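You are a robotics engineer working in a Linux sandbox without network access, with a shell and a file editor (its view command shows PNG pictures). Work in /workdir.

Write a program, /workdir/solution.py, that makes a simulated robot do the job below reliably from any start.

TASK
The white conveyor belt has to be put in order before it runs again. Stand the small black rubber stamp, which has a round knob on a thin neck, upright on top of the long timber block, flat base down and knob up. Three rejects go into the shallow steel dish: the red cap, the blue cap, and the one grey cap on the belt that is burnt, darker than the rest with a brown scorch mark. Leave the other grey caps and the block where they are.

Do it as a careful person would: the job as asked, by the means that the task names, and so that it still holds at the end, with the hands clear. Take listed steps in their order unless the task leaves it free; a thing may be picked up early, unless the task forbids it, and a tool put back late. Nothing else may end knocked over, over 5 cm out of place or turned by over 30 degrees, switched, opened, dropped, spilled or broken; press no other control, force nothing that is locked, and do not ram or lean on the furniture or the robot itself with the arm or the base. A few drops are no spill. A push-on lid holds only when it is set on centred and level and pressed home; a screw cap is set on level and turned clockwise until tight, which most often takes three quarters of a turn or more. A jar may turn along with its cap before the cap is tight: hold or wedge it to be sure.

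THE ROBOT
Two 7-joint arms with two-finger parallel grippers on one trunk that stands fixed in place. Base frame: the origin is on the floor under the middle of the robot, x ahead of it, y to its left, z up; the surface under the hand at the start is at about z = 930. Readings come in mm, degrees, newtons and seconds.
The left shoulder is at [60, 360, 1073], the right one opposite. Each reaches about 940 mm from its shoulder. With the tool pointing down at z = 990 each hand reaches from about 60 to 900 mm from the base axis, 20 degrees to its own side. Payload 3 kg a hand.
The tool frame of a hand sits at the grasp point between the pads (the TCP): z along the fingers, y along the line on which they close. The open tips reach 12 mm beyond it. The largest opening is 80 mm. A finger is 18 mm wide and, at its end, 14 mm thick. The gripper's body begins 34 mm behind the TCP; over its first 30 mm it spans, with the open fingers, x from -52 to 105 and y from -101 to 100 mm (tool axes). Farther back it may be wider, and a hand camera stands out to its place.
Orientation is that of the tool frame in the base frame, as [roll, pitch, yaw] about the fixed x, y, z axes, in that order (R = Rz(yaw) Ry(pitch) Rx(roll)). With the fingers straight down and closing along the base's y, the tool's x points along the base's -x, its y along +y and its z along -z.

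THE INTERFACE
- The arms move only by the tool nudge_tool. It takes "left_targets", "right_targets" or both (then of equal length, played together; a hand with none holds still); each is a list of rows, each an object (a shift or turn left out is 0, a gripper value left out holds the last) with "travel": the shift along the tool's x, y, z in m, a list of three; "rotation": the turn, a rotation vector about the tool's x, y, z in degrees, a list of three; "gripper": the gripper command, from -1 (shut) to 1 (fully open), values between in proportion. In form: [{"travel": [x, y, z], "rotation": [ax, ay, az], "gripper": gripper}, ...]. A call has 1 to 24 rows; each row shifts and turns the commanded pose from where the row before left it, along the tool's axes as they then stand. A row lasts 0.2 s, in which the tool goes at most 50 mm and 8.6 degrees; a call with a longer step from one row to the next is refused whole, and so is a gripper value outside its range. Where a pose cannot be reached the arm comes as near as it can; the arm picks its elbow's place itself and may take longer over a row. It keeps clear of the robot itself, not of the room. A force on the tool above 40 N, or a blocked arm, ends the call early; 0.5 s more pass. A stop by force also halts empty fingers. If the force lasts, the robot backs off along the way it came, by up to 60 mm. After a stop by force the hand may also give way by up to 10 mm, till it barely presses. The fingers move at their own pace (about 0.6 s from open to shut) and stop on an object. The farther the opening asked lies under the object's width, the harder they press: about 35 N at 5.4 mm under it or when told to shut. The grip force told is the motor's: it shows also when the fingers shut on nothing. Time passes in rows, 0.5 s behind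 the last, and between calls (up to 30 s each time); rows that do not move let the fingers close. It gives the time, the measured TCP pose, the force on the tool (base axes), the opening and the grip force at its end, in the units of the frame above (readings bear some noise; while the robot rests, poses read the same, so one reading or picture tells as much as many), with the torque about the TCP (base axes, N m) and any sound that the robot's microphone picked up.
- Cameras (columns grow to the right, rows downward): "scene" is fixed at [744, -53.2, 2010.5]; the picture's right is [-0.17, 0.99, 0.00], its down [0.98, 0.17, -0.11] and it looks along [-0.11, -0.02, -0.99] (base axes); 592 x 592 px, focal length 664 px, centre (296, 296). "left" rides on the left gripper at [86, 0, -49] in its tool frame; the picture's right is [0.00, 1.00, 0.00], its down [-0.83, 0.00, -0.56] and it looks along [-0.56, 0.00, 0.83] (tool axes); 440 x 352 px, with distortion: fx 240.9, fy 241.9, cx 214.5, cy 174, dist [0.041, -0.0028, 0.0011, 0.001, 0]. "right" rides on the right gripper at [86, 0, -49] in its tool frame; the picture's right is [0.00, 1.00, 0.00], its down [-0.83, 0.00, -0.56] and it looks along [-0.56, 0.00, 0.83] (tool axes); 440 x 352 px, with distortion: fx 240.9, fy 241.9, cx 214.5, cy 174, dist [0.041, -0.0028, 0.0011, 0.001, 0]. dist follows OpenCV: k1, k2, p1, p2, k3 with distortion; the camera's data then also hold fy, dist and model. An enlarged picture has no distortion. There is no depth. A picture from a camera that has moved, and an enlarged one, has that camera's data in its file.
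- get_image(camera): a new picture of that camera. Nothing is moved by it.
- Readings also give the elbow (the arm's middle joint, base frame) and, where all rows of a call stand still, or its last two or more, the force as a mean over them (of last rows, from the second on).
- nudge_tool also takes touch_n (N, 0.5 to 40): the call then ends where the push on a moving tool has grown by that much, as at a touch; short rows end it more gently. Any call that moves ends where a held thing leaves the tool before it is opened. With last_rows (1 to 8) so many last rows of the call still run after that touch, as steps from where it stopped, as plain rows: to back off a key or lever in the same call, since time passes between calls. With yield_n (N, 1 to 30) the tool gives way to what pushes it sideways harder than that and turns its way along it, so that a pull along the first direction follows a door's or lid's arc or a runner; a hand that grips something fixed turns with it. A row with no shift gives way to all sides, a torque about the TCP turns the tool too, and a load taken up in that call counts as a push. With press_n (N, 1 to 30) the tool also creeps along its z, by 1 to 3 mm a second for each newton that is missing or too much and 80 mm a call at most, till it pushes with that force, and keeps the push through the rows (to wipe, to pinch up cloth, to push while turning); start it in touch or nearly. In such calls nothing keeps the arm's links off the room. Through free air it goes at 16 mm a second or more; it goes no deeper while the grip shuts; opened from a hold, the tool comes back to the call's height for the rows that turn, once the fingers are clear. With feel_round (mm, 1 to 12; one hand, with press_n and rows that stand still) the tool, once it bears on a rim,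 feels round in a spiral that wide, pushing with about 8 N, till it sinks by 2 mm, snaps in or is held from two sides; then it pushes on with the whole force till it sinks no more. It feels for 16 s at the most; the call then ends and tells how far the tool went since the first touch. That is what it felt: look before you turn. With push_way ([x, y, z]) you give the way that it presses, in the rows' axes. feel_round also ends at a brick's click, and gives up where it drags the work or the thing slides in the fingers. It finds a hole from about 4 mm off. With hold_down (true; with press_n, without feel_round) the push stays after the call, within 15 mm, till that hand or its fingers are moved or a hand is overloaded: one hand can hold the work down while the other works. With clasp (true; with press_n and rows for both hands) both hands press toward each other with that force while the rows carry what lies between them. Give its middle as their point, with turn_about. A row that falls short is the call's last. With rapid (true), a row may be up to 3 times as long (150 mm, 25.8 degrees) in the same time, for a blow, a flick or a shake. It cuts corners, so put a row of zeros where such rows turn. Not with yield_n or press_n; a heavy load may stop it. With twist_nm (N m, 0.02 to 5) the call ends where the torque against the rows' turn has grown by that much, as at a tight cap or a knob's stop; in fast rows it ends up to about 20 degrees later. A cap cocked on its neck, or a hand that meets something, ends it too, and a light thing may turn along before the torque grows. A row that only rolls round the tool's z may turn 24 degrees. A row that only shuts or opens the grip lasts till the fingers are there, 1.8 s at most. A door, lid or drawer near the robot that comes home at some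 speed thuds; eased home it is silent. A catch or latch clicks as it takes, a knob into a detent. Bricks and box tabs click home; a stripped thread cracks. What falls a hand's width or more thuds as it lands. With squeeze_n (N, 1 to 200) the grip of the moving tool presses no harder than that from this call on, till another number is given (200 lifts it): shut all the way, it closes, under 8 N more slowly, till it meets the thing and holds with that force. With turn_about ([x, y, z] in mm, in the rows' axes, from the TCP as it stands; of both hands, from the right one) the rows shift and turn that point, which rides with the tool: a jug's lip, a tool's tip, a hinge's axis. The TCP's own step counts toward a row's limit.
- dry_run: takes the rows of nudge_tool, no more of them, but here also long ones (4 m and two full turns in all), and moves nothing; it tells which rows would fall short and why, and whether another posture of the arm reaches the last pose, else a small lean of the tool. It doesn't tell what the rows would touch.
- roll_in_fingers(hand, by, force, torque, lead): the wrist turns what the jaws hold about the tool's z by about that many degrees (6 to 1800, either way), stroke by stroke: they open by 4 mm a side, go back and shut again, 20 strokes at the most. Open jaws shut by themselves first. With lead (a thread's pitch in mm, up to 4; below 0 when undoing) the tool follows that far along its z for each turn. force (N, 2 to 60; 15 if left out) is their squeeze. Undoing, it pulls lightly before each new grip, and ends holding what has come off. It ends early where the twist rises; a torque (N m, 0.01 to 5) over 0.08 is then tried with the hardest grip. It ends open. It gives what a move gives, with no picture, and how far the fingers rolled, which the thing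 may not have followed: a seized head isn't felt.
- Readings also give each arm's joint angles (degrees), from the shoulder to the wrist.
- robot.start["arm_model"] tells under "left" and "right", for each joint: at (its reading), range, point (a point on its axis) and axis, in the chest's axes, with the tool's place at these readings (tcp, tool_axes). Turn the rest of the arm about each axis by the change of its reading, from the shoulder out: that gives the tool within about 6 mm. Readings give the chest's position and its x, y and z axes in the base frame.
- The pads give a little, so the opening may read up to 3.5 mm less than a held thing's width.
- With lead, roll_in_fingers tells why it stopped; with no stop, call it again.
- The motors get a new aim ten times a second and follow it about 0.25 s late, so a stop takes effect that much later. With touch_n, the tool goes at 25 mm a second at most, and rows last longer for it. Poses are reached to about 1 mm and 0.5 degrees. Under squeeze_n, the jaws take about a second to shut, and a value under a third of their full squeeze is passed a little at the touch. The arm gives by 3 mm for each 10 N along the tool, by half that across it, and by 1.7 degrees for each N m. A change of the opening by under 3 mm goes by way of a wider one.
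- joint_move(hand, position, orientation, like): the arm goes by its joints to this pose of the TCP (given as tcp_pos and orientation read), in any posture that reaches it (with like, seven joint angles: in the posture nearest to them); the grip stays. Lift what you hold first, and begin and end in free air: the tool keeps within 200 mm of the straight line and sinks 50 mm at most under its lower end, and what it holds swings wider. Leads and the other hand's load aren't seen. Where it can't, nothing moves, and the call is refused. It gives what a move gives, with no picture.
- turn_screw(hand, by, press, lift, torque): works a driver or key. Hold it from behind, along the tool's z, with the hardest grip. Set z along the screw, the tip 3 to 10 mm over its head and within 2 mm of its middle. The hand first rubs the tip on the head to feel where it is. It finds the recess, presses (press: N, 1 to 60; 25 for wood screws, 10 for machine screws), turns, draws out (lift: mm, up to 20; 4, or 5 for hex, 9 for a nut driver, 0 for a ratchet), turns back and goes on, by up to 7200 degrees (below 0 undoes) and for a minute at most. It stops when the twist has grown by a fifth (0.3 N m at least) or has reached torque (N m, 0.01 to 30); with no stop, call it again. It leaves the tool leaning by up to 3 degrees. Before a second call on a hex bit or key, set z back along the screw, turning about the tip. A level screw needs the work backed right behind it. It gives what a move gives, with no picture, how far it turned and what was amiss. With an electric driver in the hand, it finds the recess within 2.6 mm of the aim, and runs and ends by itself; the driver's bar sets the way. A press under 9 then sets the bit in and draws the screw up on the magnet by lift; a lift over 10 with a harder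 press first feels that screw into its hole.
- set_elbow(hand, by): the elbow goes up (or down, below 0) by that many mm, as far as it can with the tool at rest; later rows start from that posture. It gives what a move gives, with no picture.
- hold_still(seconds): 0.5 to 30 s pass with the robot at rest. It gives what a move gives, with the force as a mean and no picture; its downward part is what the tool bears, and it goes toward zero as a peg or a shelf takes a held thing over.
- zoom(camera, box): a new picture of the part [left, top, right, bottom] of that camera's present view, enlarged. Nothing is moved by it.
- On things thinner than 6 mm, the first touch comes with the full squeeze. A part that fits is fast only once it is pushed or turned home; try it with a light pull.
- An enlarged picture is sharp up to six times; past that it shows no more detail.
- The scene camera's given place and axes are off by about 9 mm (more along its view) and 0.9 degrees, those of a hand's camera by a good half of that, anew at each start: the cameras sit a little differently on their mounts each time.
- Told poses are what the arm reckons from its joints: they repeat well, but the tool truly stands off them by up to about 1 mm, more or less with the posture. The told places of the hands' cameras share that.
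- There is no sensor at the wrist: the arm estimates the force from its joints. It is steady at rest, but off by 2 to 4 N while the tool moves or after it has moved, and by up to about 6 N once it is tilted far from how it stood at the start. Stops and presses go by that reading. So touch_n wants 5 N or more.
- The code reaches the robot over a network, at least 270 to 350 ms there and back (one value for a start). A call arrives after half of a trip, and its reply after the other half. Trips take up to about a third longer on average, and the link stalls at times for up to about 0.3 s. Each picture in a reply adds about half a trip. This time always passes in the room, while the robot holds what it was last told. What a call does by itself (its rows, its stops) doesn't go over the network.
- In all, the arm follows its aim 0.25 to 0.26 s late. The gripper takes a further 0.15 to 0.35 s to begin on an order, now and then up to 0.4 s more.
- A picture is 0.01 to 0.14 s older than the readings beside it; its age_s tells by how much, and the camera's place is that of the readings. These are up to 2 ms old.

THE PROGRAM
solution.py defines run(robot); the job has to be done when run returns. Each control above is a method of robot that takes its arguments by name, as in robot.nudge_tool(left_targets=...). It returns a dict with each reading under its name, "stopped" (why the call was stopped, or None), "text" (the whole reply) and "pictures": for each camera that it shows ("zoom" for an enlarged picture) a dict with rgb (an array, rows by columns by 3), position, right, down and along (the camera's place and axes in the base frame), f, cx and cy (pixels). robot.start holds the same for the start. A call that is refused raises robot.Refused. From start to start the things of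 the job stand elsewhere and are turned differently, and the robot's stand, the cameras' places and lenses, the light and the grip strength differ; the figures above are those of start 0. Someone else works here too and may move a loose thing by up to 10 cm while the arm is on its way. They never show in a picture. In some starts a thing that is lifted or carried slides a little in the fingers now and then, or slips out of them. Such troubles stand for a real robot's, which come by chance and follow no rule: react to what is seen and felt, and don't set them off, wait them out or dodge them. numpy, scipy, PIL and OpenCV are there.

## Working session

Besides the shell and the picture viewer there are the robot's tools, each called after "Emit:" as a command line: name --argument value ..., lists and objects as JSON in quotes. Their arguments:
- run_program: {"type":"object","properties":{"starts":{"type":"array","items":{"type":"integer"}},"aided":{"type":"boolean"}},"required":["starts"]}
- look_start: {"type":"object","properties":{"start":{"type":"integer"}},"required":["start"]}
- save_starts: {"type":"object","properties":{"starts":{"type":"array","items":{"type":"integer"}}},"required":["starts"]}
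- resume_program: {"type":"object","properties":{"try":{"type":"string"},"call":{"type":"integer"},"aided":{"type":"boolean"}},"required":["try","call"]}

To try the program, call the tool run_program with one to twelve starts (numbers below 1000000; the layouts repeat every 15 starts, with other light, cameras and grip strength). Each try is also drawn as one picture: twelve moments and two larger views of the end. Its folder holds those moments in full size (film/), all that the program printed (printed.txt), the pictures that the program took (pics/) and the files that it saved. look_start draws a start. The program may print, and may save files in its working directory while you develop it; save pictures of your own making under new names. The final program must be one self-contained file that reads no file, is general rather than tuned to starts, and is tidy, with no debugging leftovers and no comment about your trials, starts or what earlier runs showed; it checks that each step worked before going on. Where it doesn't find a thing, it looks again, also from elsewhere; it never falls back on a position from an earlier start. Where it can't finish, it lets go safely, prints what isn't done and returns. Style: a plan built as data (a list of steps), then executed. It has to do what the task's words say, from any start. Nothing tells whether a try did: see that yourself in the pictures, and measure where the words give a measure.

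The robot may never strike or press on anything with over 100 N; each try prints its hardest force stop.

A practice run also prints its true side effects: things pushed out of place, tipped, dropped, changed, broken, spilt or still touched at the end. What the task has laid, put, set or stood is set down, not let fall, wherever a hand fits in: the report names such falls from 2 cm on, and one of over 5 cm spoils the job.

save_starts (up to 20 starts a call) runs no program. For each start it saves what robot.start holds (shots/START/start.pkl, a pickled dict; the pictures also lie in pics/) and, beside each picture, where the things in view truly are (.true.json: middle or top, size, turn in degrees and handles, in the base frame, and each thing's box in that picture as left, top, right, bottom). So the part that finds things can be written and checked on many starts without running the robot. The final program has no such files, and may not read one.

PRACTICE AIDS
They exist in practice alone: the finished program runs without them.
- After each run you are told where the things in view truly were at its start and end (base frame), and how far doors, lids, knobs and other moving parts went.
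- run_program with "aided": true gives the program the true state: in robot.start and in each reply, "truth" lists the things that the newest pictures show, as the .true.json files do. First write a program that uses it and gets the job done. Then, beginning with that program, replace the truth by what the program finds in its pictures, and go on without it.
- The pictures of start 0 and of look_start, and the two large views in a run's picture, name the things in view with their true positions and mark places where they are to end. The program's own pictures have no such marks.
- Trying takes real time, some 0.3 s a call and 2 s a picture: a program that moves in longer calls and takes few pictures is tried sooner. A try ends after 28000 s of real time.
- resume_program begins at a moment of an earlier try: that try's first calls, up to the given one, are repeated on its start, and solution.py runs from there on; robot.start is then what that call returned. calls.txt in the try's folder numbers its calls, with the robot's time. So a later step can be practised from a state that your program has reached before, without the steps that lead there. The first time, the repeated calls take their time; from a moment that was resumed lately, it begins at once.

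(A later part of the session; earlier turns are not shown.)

Emit:
run_program --starts '[1,5,10,13,2,4,6,7,8,9,11,12]'

```text
start 1: the program ran to its end; ended at 552 s after 264 calls; force stops 0; side effects: none; picture: runs/013_start1/film.png
truly, at the start (base frame, mm): rubber stamp middle [985.0, 99.0, 945.0], turned 41.0 degrees; tall timber block middle [921.0, 172.0, 975.0], turned 41.0 degrees; moulded cap middle [796.0, -9.0, 941.0], turned -47.0 degrees; steel parts dish middle [718.0, -200.0, 951.0], turned -9.0 degrees; moulded cap middle [707.0, 72.0, 941.0], turned -71.0 degrees; burnt cap middle [867.0, -233.0, 942.0], turned 150.0 degrees
truly, at the end (base frame, mm): rubber stamp middle [982.0, 84.0, 945.0], turned 46.0 degrees; tall timber block middle [921.0, 172.0, 975.0], turned 41.0 degrees; moulded cap middle [745.0, -196.0, 955.0], turned -66.0 degrees; steel parts dish middle [716.0, -196.0, 951.0], turned -5.0 degrees; moulded cap middle [697.0, -168.0, 955.0], turned -131.0 degrees; burnt cap middle [701.0, -224.0, 956.0], turned 24.0 degrees
truly, parts that move: conveyor emergency stop slides from 0 (shut) to 8 (open) mm: 0 at the start, 0 to 0 on the way, 0 at the end
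stand the stamp on the block: the left arm finds no way to its goal
stand the stamp on the block: the left arm finds no way to its goal
stand the stamp on the block: the left arm finds no way to its goal
stand the stamp on the block: the stamp lies out of reach, and the dish is no longer free to serve as a rake
stand the stamp on the block: the stamp lies out of reach, and the dish is no longer free to serve as a rake
stand the stamp on the block: the stamp lies out of reach, and the dish is no longer free to serve as a rake
Not done: stand the stamp on the block
real 815 s

start 5: the program ran to its end; ended at 959 s after 440 calls; force stops 0; side effects: dish was pushed out of place; picture: runs/013_start5/film.png
truly, at the start (base frame, mm): rubber stamp middle [994.0, 147.0, 945.0], turned 64.0 degrees; tall timber block middle [907.0, 190.0, 975.0], turned 64.0 degrees; moulded cap middle [612.0, -87.0, 941.0], turned 46.0 degrees; steel parts dish middle [598.0, -373.0, 951.0], turned 51.0 degrees; moulded cap middle [573.0, 50.0, 941.0], turned -70.0 degrees; burnt cap middle [817.0, -283.0, 942.0], turned 150.0 degrees
truly, at the end (base frame, mm): rubber stamp middle [909.0, 189.0, 1059.0], turned 61.0 degrees; tall timber block middle [907.0, 190.0, 975.0], turned 64.0 degrees; moulded cap middle [759.0, -119.0, 955.0], turned -14.0 degrees; steel parts dish middle [775.0, -148.0, 951.0], turned 12.0 degrees; moulded cap middle [758.0, -174.0, 955.0], turned -11.0 degrees; burnt cap middle [800.0, -149.0, 956.0], turned 64.0 degrees
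truly, parts that move: conveyor emergency stop slides from 0 (shut) to 8 (open) mm: 0 at the start, 0 to 0 on the way, 0 at the end
stand the stamp on the block: the left hand ended 60 mm from its aim (stopped in row 7 (left hand): the held thing left the tool; the commanded pose is now the measured one)
stand the stamp on the block: the left arm was stopped (stopped (left hand): the held thing left the tool; the commanded pose is now the measured one)
stand the stamp on the block: the left arm was stopped (stopped (left hand): the held thing left the tool; the commanded pose is now the measured one)
stand the stamp on the block: the right arm finds no way to its goal
All done.
real 1384 s

start 10: the program crashed; ended at 298 s after 133 calls; force stops 0; side effects: none; picture: runs/013_start10/film.png
truly, at the start (base frame, mm): rubber stamp middle [1001.0, 59.0, 945.0], turned 56.0 degrees; tall timber block middle [921.0, 113.0, 975.0], turned 56.0 degrees; moulded cap middle [630.0, 96.0, 941.0], turned -144.0 degrees; steel parts dish middle [621.0, -222.0, 951.0], turned -106.0 degrees; moulded cap middle [603.0, 350.0, 941.0], turned 13.0 degrees; burnt cap middle [817.0, -233.0, 942.0], turned 150.0 degrees
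truly, at the end (base frame, mm): rubber stamp middle [1001.0, 53.0, 945.0], turned 59.0 degrees; tall timber block middle [921.0, 113.0, 975.0], turned 56.0 degrees; moulded cap middle [630.0, 96.0, 941.0], turned -144.0 degrees; steel parts dish middle [629.0, -219.0, 951.0], turned -102.0 degrees; burnt cap middle [817.0, -233.0, 942.0], turned 150.0 degrees; moulded cap middle [1033.0, -126.0, 942.0], turned 110.0 degrees; moulded cap middle [919.0, -212.0, 942.0], turned 85.0 degrees; moulded cap middle [1035.0, -215.0, 942.0], turned 95.0 degrees; moulded cap middle [1145.0, -124.0, 942.0], turned 160.0 degrees
truly, parts that move: conveyor emergency stop slides from 0 (shut) to 8 (open) mm: 0 at the start, 0 to 0 on the way, 0 at the end
stand the stamp on the block: the left hand ended 9 mm from its aim (stopped in row 9 (left hand): the force on the tool changed by as much as was asked; the commanded pose now lies on the row's line,
Traceback (most recent call last):
  File "solution.py", line 1618, in run
    _run(_Spy(robot)); print('real %.0f s' % (_time.time() - t0))
    ~~~~^^^^^^^^^^^^^
  File "solution.py", line 1578, in run
    done = {step.what: execute(worker, step) for step in PLAN}
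                       ~~~~~~~^^^^^^^^^^^^^^
  File "solution.py", line 1565, in execute
    if step.action(worker, *step.arguments) is not False:
       ~~~~~~~~~~~^^^^^^^^^^^^^^^^^^^^^^^^^
  File "solution.py", line 1476, in bring
    return self.rake()
           ~~~~~~~~~^^
  File "solution.py", line 1497, in rake
    stroke = next((stroke for stroke in map(planner.stroke, hands) if stroke and planner.fetch_dish(stroke)), None)
  File "solution.py", line 1497, in <genexpr>
    stroke = next((stroke for stroke in map(planner.stroke, hands) if stroke and planner.fetch_dish(stroke)), None)
                                        ~~~^^^^^^^^^^^^^^^^^^^^^^^
  File "solution.py", line 1152, in stroke
    numbers = np.repeat(best, 1200 // len(best), axis=0)
                              ~~~~~^^~~~~~~~~~~
ZeroDivisionError: integer division or modulo by zero

start 13: the program ran to its end; ended at 506 s after 243 calls; force stops 0; side effects: none; picture: runs/013_start13/film.png
truly, at the start (base frame, mm): rubber stamp middle [882.0, 74.0, 945.0], turned 91.0 degrees; tall timber block middle [785.0, 73.0, 975.0], turned 91.0 degrees; moulded cap middle [654.0, -59.0, 941.0], turned -87.0 degrees; steel parts dish middle [514.0, -179.0, 951.0], turned -107.0 degrees; moulded cap middle [600.0, 198.0, 941.0], turned -150.0 degrees; burnt cap middle [767.0, -133.0, 942.0], turned 150.0 degrees
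truly, at the end (base frame, mm): rubber stamp middle [786.0, 75.0, 1059.0], turned 101.0 degrees; tall timber block middle [785.0, 73.0, 975.0], turned 91.0 degrees; moulded cap middle [552.0, -176.0, 955.0], turned -87.0 degrees; steel parts dish middle [520.0, -175.0, 951.0], turned -103.0 degrees; moulded cap middle [505.0, -145.0, 955.0], turned 150.0 degrees; burnt cap middle [505.0, -204.0, 955.0], turned 149.0 degrees
truly, parts that move: conveyor emergency stop slides from 0 (shut) to 8 (open) mm: 0 at the start, 0 to 0 on the way, 0 at the end
All done.
real 806 s

start 2: the program ran to its end; ended at 407 s after 225 calls; force stops 0; side effects: none; picture: runs/013_start2/film.png
truly, at the start (base frame, mm): rubber stamp middle [878.0, -122.0, 945.0], turned 13.0 degrees; tall timber block middle [857.0, -27.0, 975.0], turned 13.0 degrees; moulded cap middle [640.0, -77.0, 941.0], turned -120.0 degrees; steel parts dish middle [500.0, -457.0, 951.0], turned -4.0 degrees; moulded cap middle [636.0, 217.0, 941.0], turned -27.0 degrees; burnt cap middle [817.0, -283.0, 942.0], turned 150.0 degrees
truly, at the end (base frame, mm): rubber stamp middle [858.0, -26.0, 1059.0], turned 33.0 degrees; tall timber block middle [857.0, -27.0, 975.0], turned 13.0 degrees; moulded cap middle [531.0, -457.0, 955.0], turned -163.0 degrees; steel parts dish middle [500.0, -457.0, 951.0], turned -4.0 degrees; moulded cap middle [571.0, 0.0, 941.0], turned -67.0 degrees; burnt cap middle [583.0, 103.0, 942.0], turned -150.0 degrees
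truly, parts that move: conveyor emergency stop slides from 0 (shut) to 8 (open) mm: 0 at the start, 0 to 0 on the way, 0 at the end
solution.py:1242: UserWarning: Gimbal lock detected. Setting third angle to zero since it is not possible to uniquely determine all angles.
  self.fly(hand, goal)
stand the stamp on the block: the right arm finds no way to its goal
All done.
real 575 s

start 4: the program crashed; ended at 177 s after 89 calls; force stops 0; side effects: none; picture: runs/013_start4/film.png
truly, at the start (base frame, mm): rubber stamp middle [574.0, -99.0, 945.0], turned -3.0 degrees; tall timber block middle [579.0, -3.0, 976.0], turned -4.0 degrees; moulded cap middle [627.0, -95.0, 941.0], turned -118.0 degrees; steel parts dish middle [627.0, -444.0, 951.0], turned 73.0 degrees; moulded cap middle [704.0, 245.0, 941.0], turned -162.0 degrees; burnt cap middle [867.0, -233.0, 942.0], turned 150.0 degrees
truly, at the end (base frame, mm): rubber stamp middle [610.0, -5.0, 1059.0], turned -154.0 degrees; tall timber block middle [579.0, -3.0, 976.0], turned -4.0 degrees; moulded cap middle [627.0, -95.0, 941.0], turned -118.0 degrees; steel parts dish middle [627.0, -444.0, 951.0], turned 73.0 degrees; moulded cap middle [704.0, 245.0, 941.0], turned -162.0 degrees; burnt cap middle [867.0, -233.0, 942.0], turned 150.0 degrees; moulded cap middle [863.0, -327.0, 942.0], turned 170.0 degrees; moulded cap middle [969.0, -212.0, 942.0], turned 85.0 degrees; conveyor emergency stop middle [301.0, -202.0, 870.0], slid to 0.0 (shut 0.0, open 8.0); belt direction switch middle [318.0, -120.0, 820.0], turned to 0.0 degrees (shut 0.0, open 90.0); belt speed dial middle [318.0, -30.0, 820.0], turned to 0.0 degrees (shut 0.0, open 120.0); moulded cap middle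 [970.0, -318.0, 942.0], turned 125.0 degrees
truly, parts that move: conveyor emergency stop slides from 0 (shut) to 8 (open) mm: 0 at the start, 0 to 0 on the way, 0 at the end; belt direction switch turns from 0 (shut) to 90 (open) degrees: 0 at the start, 0 to 0 on the way, 0 at the end; belt speed dial turns from 0 (shut) to 120 (open) degrees: 0 at the start, 0 to 0 on the way, 0 at the end
solution.py:1242: UserWarning: Gimbal lock detected. Setting third angle to zero since it is not possible to uniquely determine all angles.
  self.fly(hand, goal)
Traceback (most recent call last):
  File "solution.py", line 1618, in run
    _run(_Spy(robot)); print('real %.0f s' % (_time.time() - t0))
    ~~~~^^^^^^^^^^^^^
  File "solution.py", line 1578, in run
    done = {step.what: execute(worker, step) for step in PLAN}
                       ~~~~~~~^^^^^^^^^^^^^^
  File "solution.py", line 1565, in execute
    if step.action(worker, *step.arguments) is not False:
       ~~~~~~~~~~~^^^^^^^^^^^^^^^^^^^^^^^^^
  File "solution.py", line 1476, in bring
    return self.rake()
           ~~~~~~~~~^^
  File "solution.py", line 1497, in rake
    stroke = next((stroke for stroke in map(planner.stroke, hands) if stroke and planner.fetch_dish(stroke)), None)
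  File "solution.py", line 1497, in <genexpr>
    stroke = next((stroke for stroke in map(planner.stroke, hands) if stroke and planner.fetch_dish(stroke)), None)
                                        ~~~^^^^^^^^^^^^^^^^^^^^^^^
  File "solution.py", line 1152, in stroke
    numbers = np.repeat(best, 1200 // len(best), axis=0)
                              ~~~~~^^~~~~~~~~~~
ZeroDivisionError: integer division or modulo by zero

start 6: the program ran to its end; ended at 547 s after 284 calls; force stops 0; side effects: none; picture: runs/013_start6/film.png
truly, at the start (base frame, mm): rubber stamp middle [686.0, 61.0, 945.0], turned 169.0 degrees; tall timber block middle [667.0, -34.0, 975.0], turned 169.0 degrees; moulded cap middle [730.0, -175.0, 941.0], turned 6.0 degrees; steel parts dish middle [760.0, -487.0, 951.0], turned 94.0 degrees; moulded cap middle [928.0, 191.0, 941.0], turned -17.0 degrees; burnt cap middle [917.0, -283.0, 942.0], turned 150.0 degrees
truly, at the end (base frame, mm): rubber stamp middle [679.0, -25.0, 1059.0], turned 128.0 degrees; tall timber block middle [667.0, -34.0, 975.0], turned 169.0 degrees; moulded cap middle [790.0, -487.0, 955.0], turned 90.0 degrees; steel parts dish middle [760.0, -487.0, 951.0], turned 94.0 degrees; moulded cap middle [745.0, -456.0, 955.0], turned -119.0 degrees; burnt cap middle [744.0, -517.0, 956.0], turned 43.0 degrees
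truly, parts that move: conveyor emergency stop slides from 0 (shut) to 8 (open) mm: 0 at the start, 0 to 0 on the way, 0 at the end; conveyor power switch turns from 0 (shut) to 90 (open) degrees: 0 at the start, 0 to 0 on the way, 0 at the end; belt speed dial turns from 0 (shut) to 120 (open) degrees: 0 at the start, 0 to 0 on the way, 0 at the end; belt direction switch turns from 0 (shut) to 90 (open) degrees: 0 at the start, 0 to 0 on the way, 0 at the end
put the red cap into the dish: the red cap has slid in the fingers
All done.
real 753 s

start 7: the program ran to its end; ended at 303 s after 168 calls; force stops 0; side effects: none; picture: runs/013_start7/film.png
truly, at the start (base frame, mm): rubber stamp middle [820.0, 272.0, 945.0], turned -118.0 degrees; tall timber block middle [905.0, 226.0, 975.0], turned -118.0 degrees; moulded cap middle [605.0, 103.0, 941.0], turned -72.0 degrees; steel parts dish middle [682.0, -361.0, 951.0], turned -159.0 degrees; moulded cap middle [685.0, 144.0, 941.0], turned -87.0 degrees; burnt cap middle [867.0, -233.0, 942.0], turned 150.0 degrees; conveyor emergency stop middle [301.0, -202.0, 870.0], slid to 0.0 (shut 0.0, open 8.0)
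truly, at the end (base frame, mm): rubber stamp middle [904.0, 227.0, 1059.0], turned 101.0 degrees; tall timber block middle [905.0, 226.0, 975.0], turned -118.0 degrees; moulded cap middle [665.0, -333.0, 955.0], turned -132.0 degrees; steel parts dish middle [682.0, -361.0, 951.0], turned -159.0 degrees; moulded cap middle [713.0, -357.0, 955.0], turned -126.0 degrees; burnt cap middle [667.0, -391.0, 956.0], turned 22.0 degrees
truly, parts that move: conveyor emergency stop slides from 0 (shut) to 8 (open) mm: 0 at the start, 0 to 0 on the way, 0 at the end; belt speed dial turns from 0 (shut) to 120 (open) degrees: 0 at the start, 0 to 0 on the way, 0 at the end; conveyor power switch turns from 0 (shut) to 90 (open) degrees: 0 at the start, 0 to 0 on the way, 0 at the end; belt direction switch turns from 0 (shut) to 90 (open) degrees: 0 at the start, 0 to 0 on the way, 0 at the end
All done.
real 460 s

start 8: the program ran to its end; ended at 456 s after 281 calls; force stops 0; side effects: none; picture: runs/013_start8/film.png
truly, at the start (base frame, mm): rubber stamp middle [645.0, 252.0, 945.0], turned -123.0 degrees; tall timber block middle [726.0, 199.0, 975.0], turned -123.0 degrees; moulded cap middle [630.0, -107.0, 941.0], turned 49.0 degrees; steel parts dish middle [717.0, -341.0, 951.0], turned -88.0 degrees; moulded cap middle [893.0, 180.0, 941.0], turned 53.0 degrees; burnt cap middle [867.0, -233.0, 942.0], turned 150.0 degrees
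truly, at the end (base frame, mm): rubber stamp middle [686.0, 115.0, 1059.0], turned 21.0 degrees; tall timber block middle [726.0, 199.0, 975.0], turned -123.0 degrees; moulded cap middle [747.0, -343.0, 955.0], turned 49.0 degrees; steel parts dish middle [717.0, -341.0, 951.0], turned -88.0 degrees; moulded cap middle [699.0, -371.0, 955.0], turned -132.0 degrees; burnt cap middle [708.0, -328.0, 956.0], turned 96.0 degrees
truly, parts that move: conveyor emergency stop slides from 0 (shut) to 8 (open) mm: 0 at the start, 0 to 0 on the way, 0 at the end
put the blue cap into the dish: the left hand ended 26 mm from its aim (stopped in row 7 (left hand): the arm was blocked (forearm on something outside); the commanded pose is now the measured one)
put the blue cap into the dish: the left hand ended 28 mm from its aim (stopped in row 6 (left hand): the arm was blocked (forearm on something outside); the commanded pose is now the measured one)
put the blue cap into the dish: the left hand ended 35 mm from its aim (stopped in row 5 (left hand): the arm was blocked (forearm on something outside); the commanded pose is now the measured one)
put the blue cap into the dish: the left hand ended 35 mm from its aim (stopped in row 4 (left hand): the arm was blocked (forearm on something outside); the commanded pose is now the measured one)
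put the blue cap into the dish: the left hand ended 37 mm from its aim (stopped in row 4 (left hand): the arm was blocked (forearm on something outside); the commanded pose is now the measured one)
put the blue cap into the dish: the left hand ended 36 mm from its aim (stopped in row 3 (left hand): the arm was blocked (forearm on something outside); the commanded pose is now the measured one)
put the blue cap into the dish: the left hand ended 39 mm from its aim (stopped in row 4 (left hand): the arm was blocked (forearm on something outside); the commanded pose is now the measured one)
put the blue cap into the dish: the left hand ended 31 mm from its aim (stopped in row 6 (left hand): the arm was blocked (forearm on something outside); the commanded pose is now the measured one)
put the blue cap into the dish: the left hand ended 29 mm from its aim (stopped in row 6 (left hand): the arm was blocked (forearm on something outside); the commanded pose is now the measured one)
put the blue cap into the dish: the left hand ended 23 mm from its aim (stopped in row 7 (left hand): the arm was blocked (forearm on something outside); the commanded pose is now the measured one)
All done.
real 640 s

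start 9: the program ran to its end; ended at 295 s after 161 calls; force stops 0; side effects: none; picture: runs/013_start9/film.png
truly, at the start (base frame, mm): rubber stamp middle [874.0, 246.0, 945.0], turned -179.0 degrees; tall timber block middle [876.0, 149.0, 975.0], turned -179.0 degrees; moulded cap middle [704.0, -105.0, 941.0], turned -66.0 degrees; steel parts dish middle [542.0, -230.0, 951.0], turned 133.0 degrees; moulded cap middle [533.0, 150.0, 941.0], turned 108.0 degrees; burnt cap middle [817.0, -183.0, 942.0], turned 150.0 degrees
truly, at the end (base frame, mm): rubber stamp middle [846.0, 148.0, 1059.0], turned 151.0 degrees; tall timber block middle [876.0, 149.0, 975.0], turned -179.0 degrees; moulded cap middle [572.0, -229.0, 955.0], turned -67.0 degrees; steel parts dish middle [542.0, -230.0, 951.0], turned 133.0 degrees; moulded cap middle [524.0, -204.0, 955.0], turned 108.0 degrees; burnt cap middle [525.0, -256.0, 956.0], turned 89.0 degrees
truly, parts that move: conveyor emergency stop slides from 0 (shut) to 8 (open) mm: 0 at the start, 0 to 0 on the way, 0 at the end; belt direction switch turns from 0 (shut) to 90 (open) degrees: 0 at the start, 0 to 0 on the way, 0 at the end
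All done.
real 437 s

start 11: the program ran to its end; ended at 292 s after 156 calls; force stops 0; side effects: none; picture: runs/013_start11/film.png
truly, at the start (base frame, mm): rubber stamp middle [813.0, 55.0, 945.0], turned -174.0 degrees; tall timber block middle [823.0, -41.0, 975.0], turned -174.0 degrees; moulded cap middle [697.0, 49.0, 941.0], turned -117.0 degrees; steel parts dish middle [538.0, -68.0, 951.0], turned 61.0 degrees; moulded cap middle [503.0, 76.0, 941.0], turned 5.0 degrees; burnt cap middle [817.0, -183.0, 942.0], turned 150.0 degrees
truly, at the end (base frame, mm): rubber stamp middle [824.0, -40.0, 1059.0], turned 19.0 degrees; tall timber block middle [823.0, -41.0, 975.0], turned -174.0 degrees; moulded cap middle [570.0, -67.0, 955.0], turned -37.0 degrees; steel parts dish middle [538.0, -68.0, 951.0], turned 62.0 degrees; moulded cap middle [522.0, -41.0, 955.0], turned -15.0 degrees; burnt cap middle [524.0, -96.0, 956.0], turned 71.0 degrees
truly, parts that move: belt speed dial turns from 0 (shut) to 120 (open) degrees: 0 at the start, 0 to 0 on the way, 0 at the end; conveyor emergency stop slides from 0 (shut) to 8 (open) mm: 0 at the start, 0 to 0 on the way, 0 at the end; belt direction switch turns from 0 (shut) to 90 (open) degrees: 0 at the start, 0 to 0 on the way, 0 at the end; belt jog button slides from 0 (shut) to 4 (open) mm: -0 at the start, -0 to -0 on the way, -0 at the end; belt stop button slides from 0 (shut) to 4 (open) mm: -0 at the start, -0 to -0 on the way, -0 at the end; belt start button slides from 0 (shut) to 4 (open) mm: -0 at the start, -0 to -0 on the way, -0 at the end
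All done.
real 460 s

start 12: the program ran to its end; ended at 264 s after 143 calls; force stops 0; side effects: none; picture: runs/013_start12/film.png
truly, at the start (base frame, mm): rubber stamp middle [810.0, -32.0, 945.0], turned -18.0 degrees; tall timber block middle [840.0, 60.0, 975.0], turned -18.0 degrees; moulded cap middle [494.0, -204.0, 941.0], turned 161.0 degrees; steel parts dish middle [480.0, -404.0, 951.0], turned 8.0 degrees; moulded cap middle [740.0, 191.0, 941.0], turned -56.0 degrees; burnt cap middle [717.0, -283.0, 942.0], turned 150.0 degrees; moulded cap middle [713.0, -377.0, 942.0], turned 170.0 degrees
truly, at the end (base frame, mm): rubber stamp middle [815.0, 69.0, 1059.0], turned 162.0 degrees; tall timber block middle [840.0, 60.0, 975.0], turned -18.0 degrees; moulded cap middle [513.0, -404.0, 955.0], turned 162.0 degrees; steel parts dish middle [480.0, -404.0, 951.0], turned 8.0 degrees; moulded cap middle [463.0, -375.0, 955.0], turned -56.0 degrees; burnt cap middle [466.0, -432.0, 956.0], turned -149.0 degrees
truly, parts that move: conveyor emergency stop slides from 0 (shut) to 8 (open) mm: 0 at the start, 0 to 0 on the way, 0 at the end
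All done.
real 420 s
```

```bash
cd /workdir/dev; ls; wc -l p*.py; cat p1_geometry.py p2_world.py
```

```text
__pycache__
build.py
hook.py
mont.py
old_p6.txt
old_p7.txt
p1_geometry.py
p2_world.py
p3_vision.py
p4_rig.py
p5_plan.py
p6_rake.py
p7_job.py
ptest.py
rake_study.py
replay.py
rs2.py
rs3.py
rs4.py
rs5.py
rt2.py
rtest.py
study.py
util.py
vtest.py
  226 p1_geometry.py
  121 p2_world.py
  346 p3_vision.py
  106 p4_rig.py
  221 p5_plan.py
  159 p6_rake.py
  407 p7_job.py
   32 ptest.py
 1618 total
"""Tidy the conveyor: stand the stamp on the block and put the three reject caps into the dish.

Lengths are in mm and poses are 4x4 matrices in the base frame, unless a name says otherwise.
"""
from contextlib import suppress
from dataclasses import dataclass
from itertools import chain, islice, product

import cv2
import numpy as np
from scipy.optimize import least_squares
from scipy.spatial.transform import Rotation

HANDS = ("left", "right")
X, Y, Z = np.eye(3)

BELT_Z = 930.0
GUARD_HEIGHT, RAIL_HEIGHT = 135.0, 30.0
BLOCK_SIZE = np.array([280.0, 70.0, 90.0])
BLOCK_TOP = BELT_Z + BLOCK_SIZE[2]
CAP_RADIUS, CAP_MOUTH, CAP_HEIGHT = 19.5, 10.5, 23.0
DISH_RADIUS, DISH_HEIGHT, DISH_FLARE = 74.0, 42.0, 17.0
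DISH_PROFILE = ((0.0, 45.0), (11.0, 66.0), (26.0, 70.0), (42.0, 75.0))
DISH_FLOOR_RADIUS, DISH_FLOOR = 63.5, BELT_Z + 15.0
STAMP_BASE = np.array([62.0, 30.0, 20.0])
STAMP_PROFILE = ((20.0, 8.5), (36.0, 7.0), (58.0, 15.0), (70.5, 14.7), (78.0, 9.0))
KNOB_HEIGHT, KNOB_RADIUS = 63.0, 15.0
FULL_OPENING = 80.0


# ---------------------------------------------------------------- geometry

def unit(v):
    v = np.asarray(v, float)
    return v / np.linalg.norm(v, axis=-1, keepdims=True)


def shift(v):
    v = np.asarray(v, float)
    pose = np.tile(np.eye(4), v.shape[:-1] + (1, 1))
    pose[..., :3, 3] = v
    return pose


def turn(axis, degrees):
    vector = np.radians(np.asarray(degrees, float))[..., None] * unit(axis)
    pose = np.tile(np.eye(4), vector.shape[:-1] + (1, 1))
    matrices = Rotation.from_rotvec(vector.reshape(-1, 3)).as_matrix()
    pose[..., :3, :3] = matrices.reshape(vector.shape[:-1] + (3, 3))
    return pose


def apply(pose, points):
    """Points (n, 3) carried by one pose or by a stack of poses."""
    return points @ np.swapaxes(pose[..., :3, :3], -1, -2) + pose[..., None, :3, 3]


def rotation_vector(matrix):
    return Rotation.from_matrix(matrix[..., :3, :3]).as_rotvec(degrees=True)


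def bearing(v):
    return np.degrees(np.arctan2(v[..., 1], v[..., 0]))


def gap(a, b):
    """Distance and angle between two poses."""
    return np.linalg.norm(a[:3, 3] - b[:3, 3]), np.linalg.norm(rotation_vector(a[:3, :3].T @ b[:3, :3]))


def between(a, b, step_mm, step_degrees):
    """Poses on the straight way from a (left out) to b."""
    distance, angle = gap(a, b)
    count = max(1, int(np.ceil(max(distance / step_mm, angle / step_degrees))))
    share = np.arange(1, count + 1)[:, None] / count
    poses = shift(a[:3, 3] + share * (b[:3, 3] - a[:3, 3]))
    spin = rotation_vector(a[:3, :3].T @ b[:3, :3])
    poses[:, :3, :3] = a[:3, :3] @ Rotation.from_rotvec(share * spin, degrees=True).as_matrix()
    return poses


def grid(*values):
    """All combinations of the values, one array for each."""
    return [a.ravel() for a in np.meshgrid(*[np.asarray(v, float) for v in values], indexing="ij")]


def corners(low, high):
    return np.array(list(product(*zip(low, high))), float)


def box_skin(low, high, step):
    """Points spread over the faces of a box."""
    axes = [np.linspace(a, b, int(np.ceil((b - a) / step)) + 1) for a, b in zip(low, high)]
    points = np.column_stack(grid(*axes))
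    return points[(np.isclose(points, low) | np.isclose(points, high)).any(axis=1)]


def ring(radius, z, count=24):
    angle = np.arange(count) * 2 * np.pi / count
    return np.column_stack([radius * np.cos(angle), radius * np.sin(angle), np.full(count, z)])


def balls(points, radius=0.0):
    points = np.asarray(points, float)
    return np.column_stack([points, np.broadcast_to(radius, len(points))])


def carry(pose, spheres):
    """Spheres (n, 4) carried by one pose or by a stack of poses."""
    centres = apply(pose, spheres[:, :3])
    return np.concatenate([centres, np.broadcast_to(spheres[:, 3:], centres.shape[:-1] + (1,))], axis=-1)


def box_distance(points, low, high):
    over = np.maximum(np.asarray(low) - points, points - np.asarray(high))
    return np.linalg.norm(np.maximum(over, 0), axis=-1) + np.minimum(over.max(axis=-1), 0)


# ---------------------------------------------------------------- the robot's body

DOWN = turn(X, 180)
HAND_BOXES = (((-14, -96, -104), (14, 96, -40), 6.0),
              ((-50, -15, -78), (-20, 15, -45), 2.0),
              ((30, -3, -95), (70, 3, -78), 4.0),
              ((-22, -85, -142), (22, 92, -118), 8.0))
HAND_BALLS = np.vstack([balls(box_skin(low, high, 15), radius) for low, high, radius in HAND_BOXES]
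                       + [balls([[94, -4, -66], [94, 4, -66]], 19.0), balls(ring(38, -116, 12), 7.0),
                          balls([[0, 0, z] for z in (-150, -180, -210, -230)], 46.0)])
WRIST_BALL = balls([[0, 0, -210]], 110.0)


def finger_boxes(opening):
    half = opening / 2
    boxes = [((-9, half, -8), (9, half + 14, 12)), ((-10, half + 7, -21), (10, half + 21, -8)),
             ((-10, half + 12, -34), (10, half + 26, -21))]
    return boxes + [((x0, -y1, z0), (x1, -y0, z1)) for (x0, y0, z0), (x1, y1, z1) in boxes]


def finger_balls(opening):
    return balls(np.vstack([box_skin(low, high, 10) for low, high in finger_boxes(opening)]))


class Arm:
    """Kinematics of one arm, from the model that the robot tells."""

    def __init__(self, hand, start):
        model = start["arm_model"][hand]
        chest = shift(start["chest position"])
        chest[:3, :3] = np.array(start["chest axes"]).T
        self.side = 1.0 if hand == "left" else -1.0
        self.home = np.array(model["at"])
        self.low, self.high = np.array(model["range"]).T
        self.points = apply(chest, np.array(model["point"]))
        self.axes = unit(np.array(model["axis"]) @ chest[:3, :3].T)
        tool = shift(model["tcp"])
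        tool[:3, :3] = Rotation.from_matrix(np.array(model["tool_axes"]).T).as_matrix()
        self.tool = chest @ tool
        self.shoulder, wrist = self.points[1], self.points[5]
        self.span = np.linalg.norm(self.points[3] - self.shoulder) + np.linalg.norm(wrist - self.points[3])
        seen_from_tool = apply(np.linalg.inv(self.tool), wrist[None])[0]
        self.wrist_aside, self.wrist_behind = np.hypot(*seen_from_tool[:2]), -seen_from_tool[2]

    def forward(self, joints):
        """Tool poses, and the joints' points and axes, for a stack of joint angles."""
        frame = np.tile(np.eye(4), (len(joints), 1, 1))
        points, axes = [], []
        for point, axis, angle in zip(self.points, self.axes, (joints - self.home).T):
            points.append(frame[:, :3, :3] @ point + frame[:, :3, 3])
            axes.append(frame[:, :3, :3] @ axis)
            step = turn(axis, angle)
            step[:, :3, 3] = point - step[:, :3, :3] @ point
            frame = frame @ step
        return frame @ self.tool, np.stack(points, 1), np.stack(axes, 1)

    def slack(self, poses):
        """How much farther the arm could stretch than these tool poses ask."""
        to_wrist = poses[..., :3, 3] - self.wrist_behind * poses[..., :3, 2] - self.shoulder
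        along = (to_wrist * poses[..., :3, 2]).sum(-1)
        aside = np.sqrt(np.maximum((to_wrist ** 2).sum(-1) - along ** 2, 0))
        return self.span - np.hypot(along, aside - self.wrist_aside)

    def seed(self, poses):
        """An elbow-up posture that faces each pose, with the last joint turned its way."""
        away = poses[:, :3, 3] - self.shoulder
        joints = np.tile([0.0, 25, 0, 85, 0, 65, 0], (len(poses), 1))
        joints[:, 0] = bearing(away) * np.sign(self.axes[0, 2])
        tools, _, axes = self.forward(joints)
        wanted = poses[:, :3, 0] + np.cross(np.cross(poses[:, :3, 2], tools[:, :3, 2]), poses[:, :3, 0])
        spin = np.degrees(np.arctan2((np.cross(tools[:, :3, 0], wanted) * axes[:, 6]).sum(1),
                                     (tools[:, :3, 0] * wanted).sum(1)))
        middle = (self.low[6] + self.high[6]) / 2
        joints[:, 6] = (spin - middle + 180) % 360 - 180 + middle
        return joints

    def solve(self, poses, joints=None, rounds=60):
        """Joint angles for a stack of poses, and which of them are reached."""
        joints = self.seed(poses) if joints is None else np.array(np.broadcast_to(joints, (len(poses), 7)))
        lever = 200.0
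        for _ in range(rounds):
            tools, points, axes = self.forward(joints)
            spin = rotation_vector(poses[:, :3, :3] @ np.swapaxes(tools[:, :3, :3], 1, 2))
            error = np.hstack([poses[:, :3, 3] - tools[:, :3, 3], lever * np.radians(spin)])
            size = np.linalg.norm(error, axis=1)
            if size.max(initial=0) < 0.05:
                break
            rows = np.concatenate([np.cross(axes, tools[:, None, :3, 3] - points), lever * axes], axis=2)
            damping = (4.0 + 12.0 * size)[:, None, None] * np.eye(6)
            step = rows @ np.linalg.solve(np.swapaxes(rows, 1, 2) @ rows + damping, error[..., None])
            joints = np.clip(joints + np.clip(np.degrees(step[..., 0]), -20, 20), self.low + 2, self.high - 2)
        return joints, size < 0.5

    def freedom(self, joints):
        """Degrees left before the first joint meets its stop."""
        return np.minimum(joints - self.low, self.high - joints).min(axis=-1)

    def link_balls(self, joints):
        """Spheres that cover the arm from the shoulder to the wrist."""
        _, points, axes = self.forward(joints)
        shoulder, upper, elbow, wrist = points[:, 1], points[:, 2], points[:, 3], points[:, 5]
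        along = axes[:, 4] * np.sign(((wrist - elbow) * axes[:, 4]).sum(1, keepdims=True))
        parts = [(shoulder + (upper - shoulder) * share, 66) for share in (0.0, 0.25, 0.5, 0.75, 1.0)]
        parts += [(elbow + axes[:, 3] * aside, 66) for aside in (-45, 45)]
        parts += [(wrist - along * back, 60) for back in (260, 320, 380)]
        parts += [(wrist - along * back + axes[:, 5] * aside, 52)
                  for back in (0, 65, 130, 195) for aside in (-60, 0, 60)]
        return np.stack([balls(centres, radius) for centres, radius in parts], axis=1)
from p1_geometry import *


# ---------------------------------------------------------------- the things on the belt

def bevelled(low, high, bevel):
    return np.vstack([corners(np.add(low, bevel * (1 - axis)), np.subtract(high, bevel * (1 - axis)))
                      for axis in np.eye(3)])


BLOCK_BOX = (BLOCK_SIZE * [-0.5, -0.5, 0], BLOCK_SIZE * [0.5, 0.5, 1])
BASE_BOX = (STAMP_BASE * [-0.5, -0.5, 0], STAMP_BASE * [0.5, 0.5, 1])
STAMP_RINGS = [ring(radius, z, 16) for z, radius in STAMP_PROFILE]

# Each shape is a list of convex parts, given by their corner points.
SHAPES = {
    "block": [bevelled(*BLOCK_BOX, 1.5)],
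    "stamp": [bevelled(BASE_BOX[0] + 4 * Z, BASE_BOX[1], 2.0), corners((-29, -13, 0), (29, 13, 4)),
              np.vstack(STAMP_RINGS[:2]), np.vstack(STAMP_RINGS[1:])],
    "cap": [np.vstack([ring(19.1, -5.0), ring(19.1, -3.0)]), np.vstack([ring(14.5, -3.0), ring(13.0, 11.0)])],
    "dish": [np.vstack([ring(radius, z, int(0.6 * radius)) for z, radius in DISH_PROFILE])],
}

# The ways in which a shape can rest on a level surface.
RESTS = {
    "block": {"flat": np.eye(4)},
    "stamp": {"lying": shift([0, 39, 15]) @ turn(X, 90),
              "standing": np.eye(4),
              "propped": shift([-39, 0, 31]) @ turn(Y, 106)},
    "cap": {"flat": shift(11.3 * Z)},
    "dish": {"flat": np.eye(4)},
}


def stamp_distance(points):
    heights, radii = np.array(STAMP_PROFILE).T
    aside = np.hypot(points[..., 0], points[..., 1]) - np.interp(points[..., 2], heights, radii)
    section = np.stack([aside, points[..., 2]], axis=-1)
    return np.minimum(box_distance(points, *BASE_BOX), box_distance(section, (-99, heights[0]), (0, heights[-1])))


def cap_distance(points):
    section = np.stack([np.hypot(points[..., 0], points[..., 1]), points[..., 2]], axis=-1)
    return np.minimum(box_distance(section, (-99, -12), (CAP_RADIUS, 0)), box_distance(section, (-99, 0), (15, 13)))


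def dish_distance(points):
    section = np.stack([np.hypot(points[..., 0], points[..., 1]) - DISH_FLOOR_RADIUS, points[..., 2]], axis=-1)
    wall = np.array([DISH_RADIUS - DISH_FLOOR_RADIUS, DISH_HEIGHT])
    share = np.clip(section @ wall / (wall @ wall), 0, 1)
    return np.linalg.norm(section - share[..., None] * wall, axis=-1) - 2


DISTANCES = {"block": lambda points: box_distance(points, *BLOCK_BOX), "stamp": stamp_distance,
             "cap": cap_distance, "dish": dish_distance}
SPREAD = {"block": (145.0, 90.0), "stamp": (85.0, 80.0), "cap": (20.0, 15.0), "dish": (76.0, 42.0)}
HEEDED = 60.0
REJECTS = ("red cap", "blue cap", "burnt cap")


def shape_of(name):
    return name.split()[-1]


@dataclass
class Thing:
    shape: str
    pose: np.ndarray
    rest: str = "flat"
    floor: float = BELT_Z
    quality: float = 0.0
    outline: np.ndarray = None

    @property
    def place(self):
        return self.pose[:3, 3]

    def distance(self, points):
        return DISTANCES[self.shape]((points - self.place) @ self.pose[:3, :3])


class World:
    """What is known of the belt and of the things on it."""

    def __init__(self):
        self.things = {}
        self.greys = []
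        self.low, self.high = np.array([300.0, -900.0]), np.array([1400.0, 600.0])

    def on_belt(self, place, margin=0.0):
        return np.all((place[..., :2] > self.low + margin) & (place[..., :2] < self.high - margin), axis=-1)

    def in_dish(self, place):
        dish = self.things.get("dish")
        return dish is not None and np.linalg.norm((place - dish.place)[:2]) < DISH_FLOOR_RADIUS

    def hidden(self, points, eyes, margin=2.0):
        """Whether the block stands between each point and its eye."""
        points, eyes = np.broadcast_arrays(points, eyes)
        if "block" not in self.things:
            return np.zeros(len(points), bool)
        way = points[:, None] + unit(eyes - points)[:, None] * np.arange(4 * margin, 300, 5)[:, None]
        return self.things["block"].distance(way).min(axis=1) < margin

    def clearance(self, spheres, skip=(), floor_slack=0.0, guard=GUARD_HEIGHT):
        """The least gap between each set of spheres (..., n, 4) and all that stands about.

        Whatever lies beyond the belt's edges counts as a guard of the given height. The gap to the
        belt itself is told as floor_slack wider than it is.
        """
        x, y, z, radii = spheres.reshape(-1, 4).T
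        inside = np.min([x - self.low[0], self.high[0] - x, y - self.low[1], self.high[1] - y], axis=0)
        least = np.minimum(z - BELT_Z + floor_slack, np.maximum(inside, z - BELT_Z - guard)) - radii
        for thing in [thing for name, thing in self.things.items() if name not in skip] + self.greys:
            (width, height), place = SPREAD[thing.shape], thing.place
            near = np.flatnonzero(np.abs(y - place[1]) - radii < width + HEEDED)
            beyond = np.maximum(np.abs(x[near] - place[0]) - width, z[near] - place[2] - height)
            near = near[beyond - radii[near] < HEEDED]
            gaps = thing.distance(np.column_stack([x[near], y[near], z[near]])) - radii[near]
            least[near] = np.minimum(least[near], gaps)
        return least.reshape(spheres.shape[:-1]).min(axis=-1)
```

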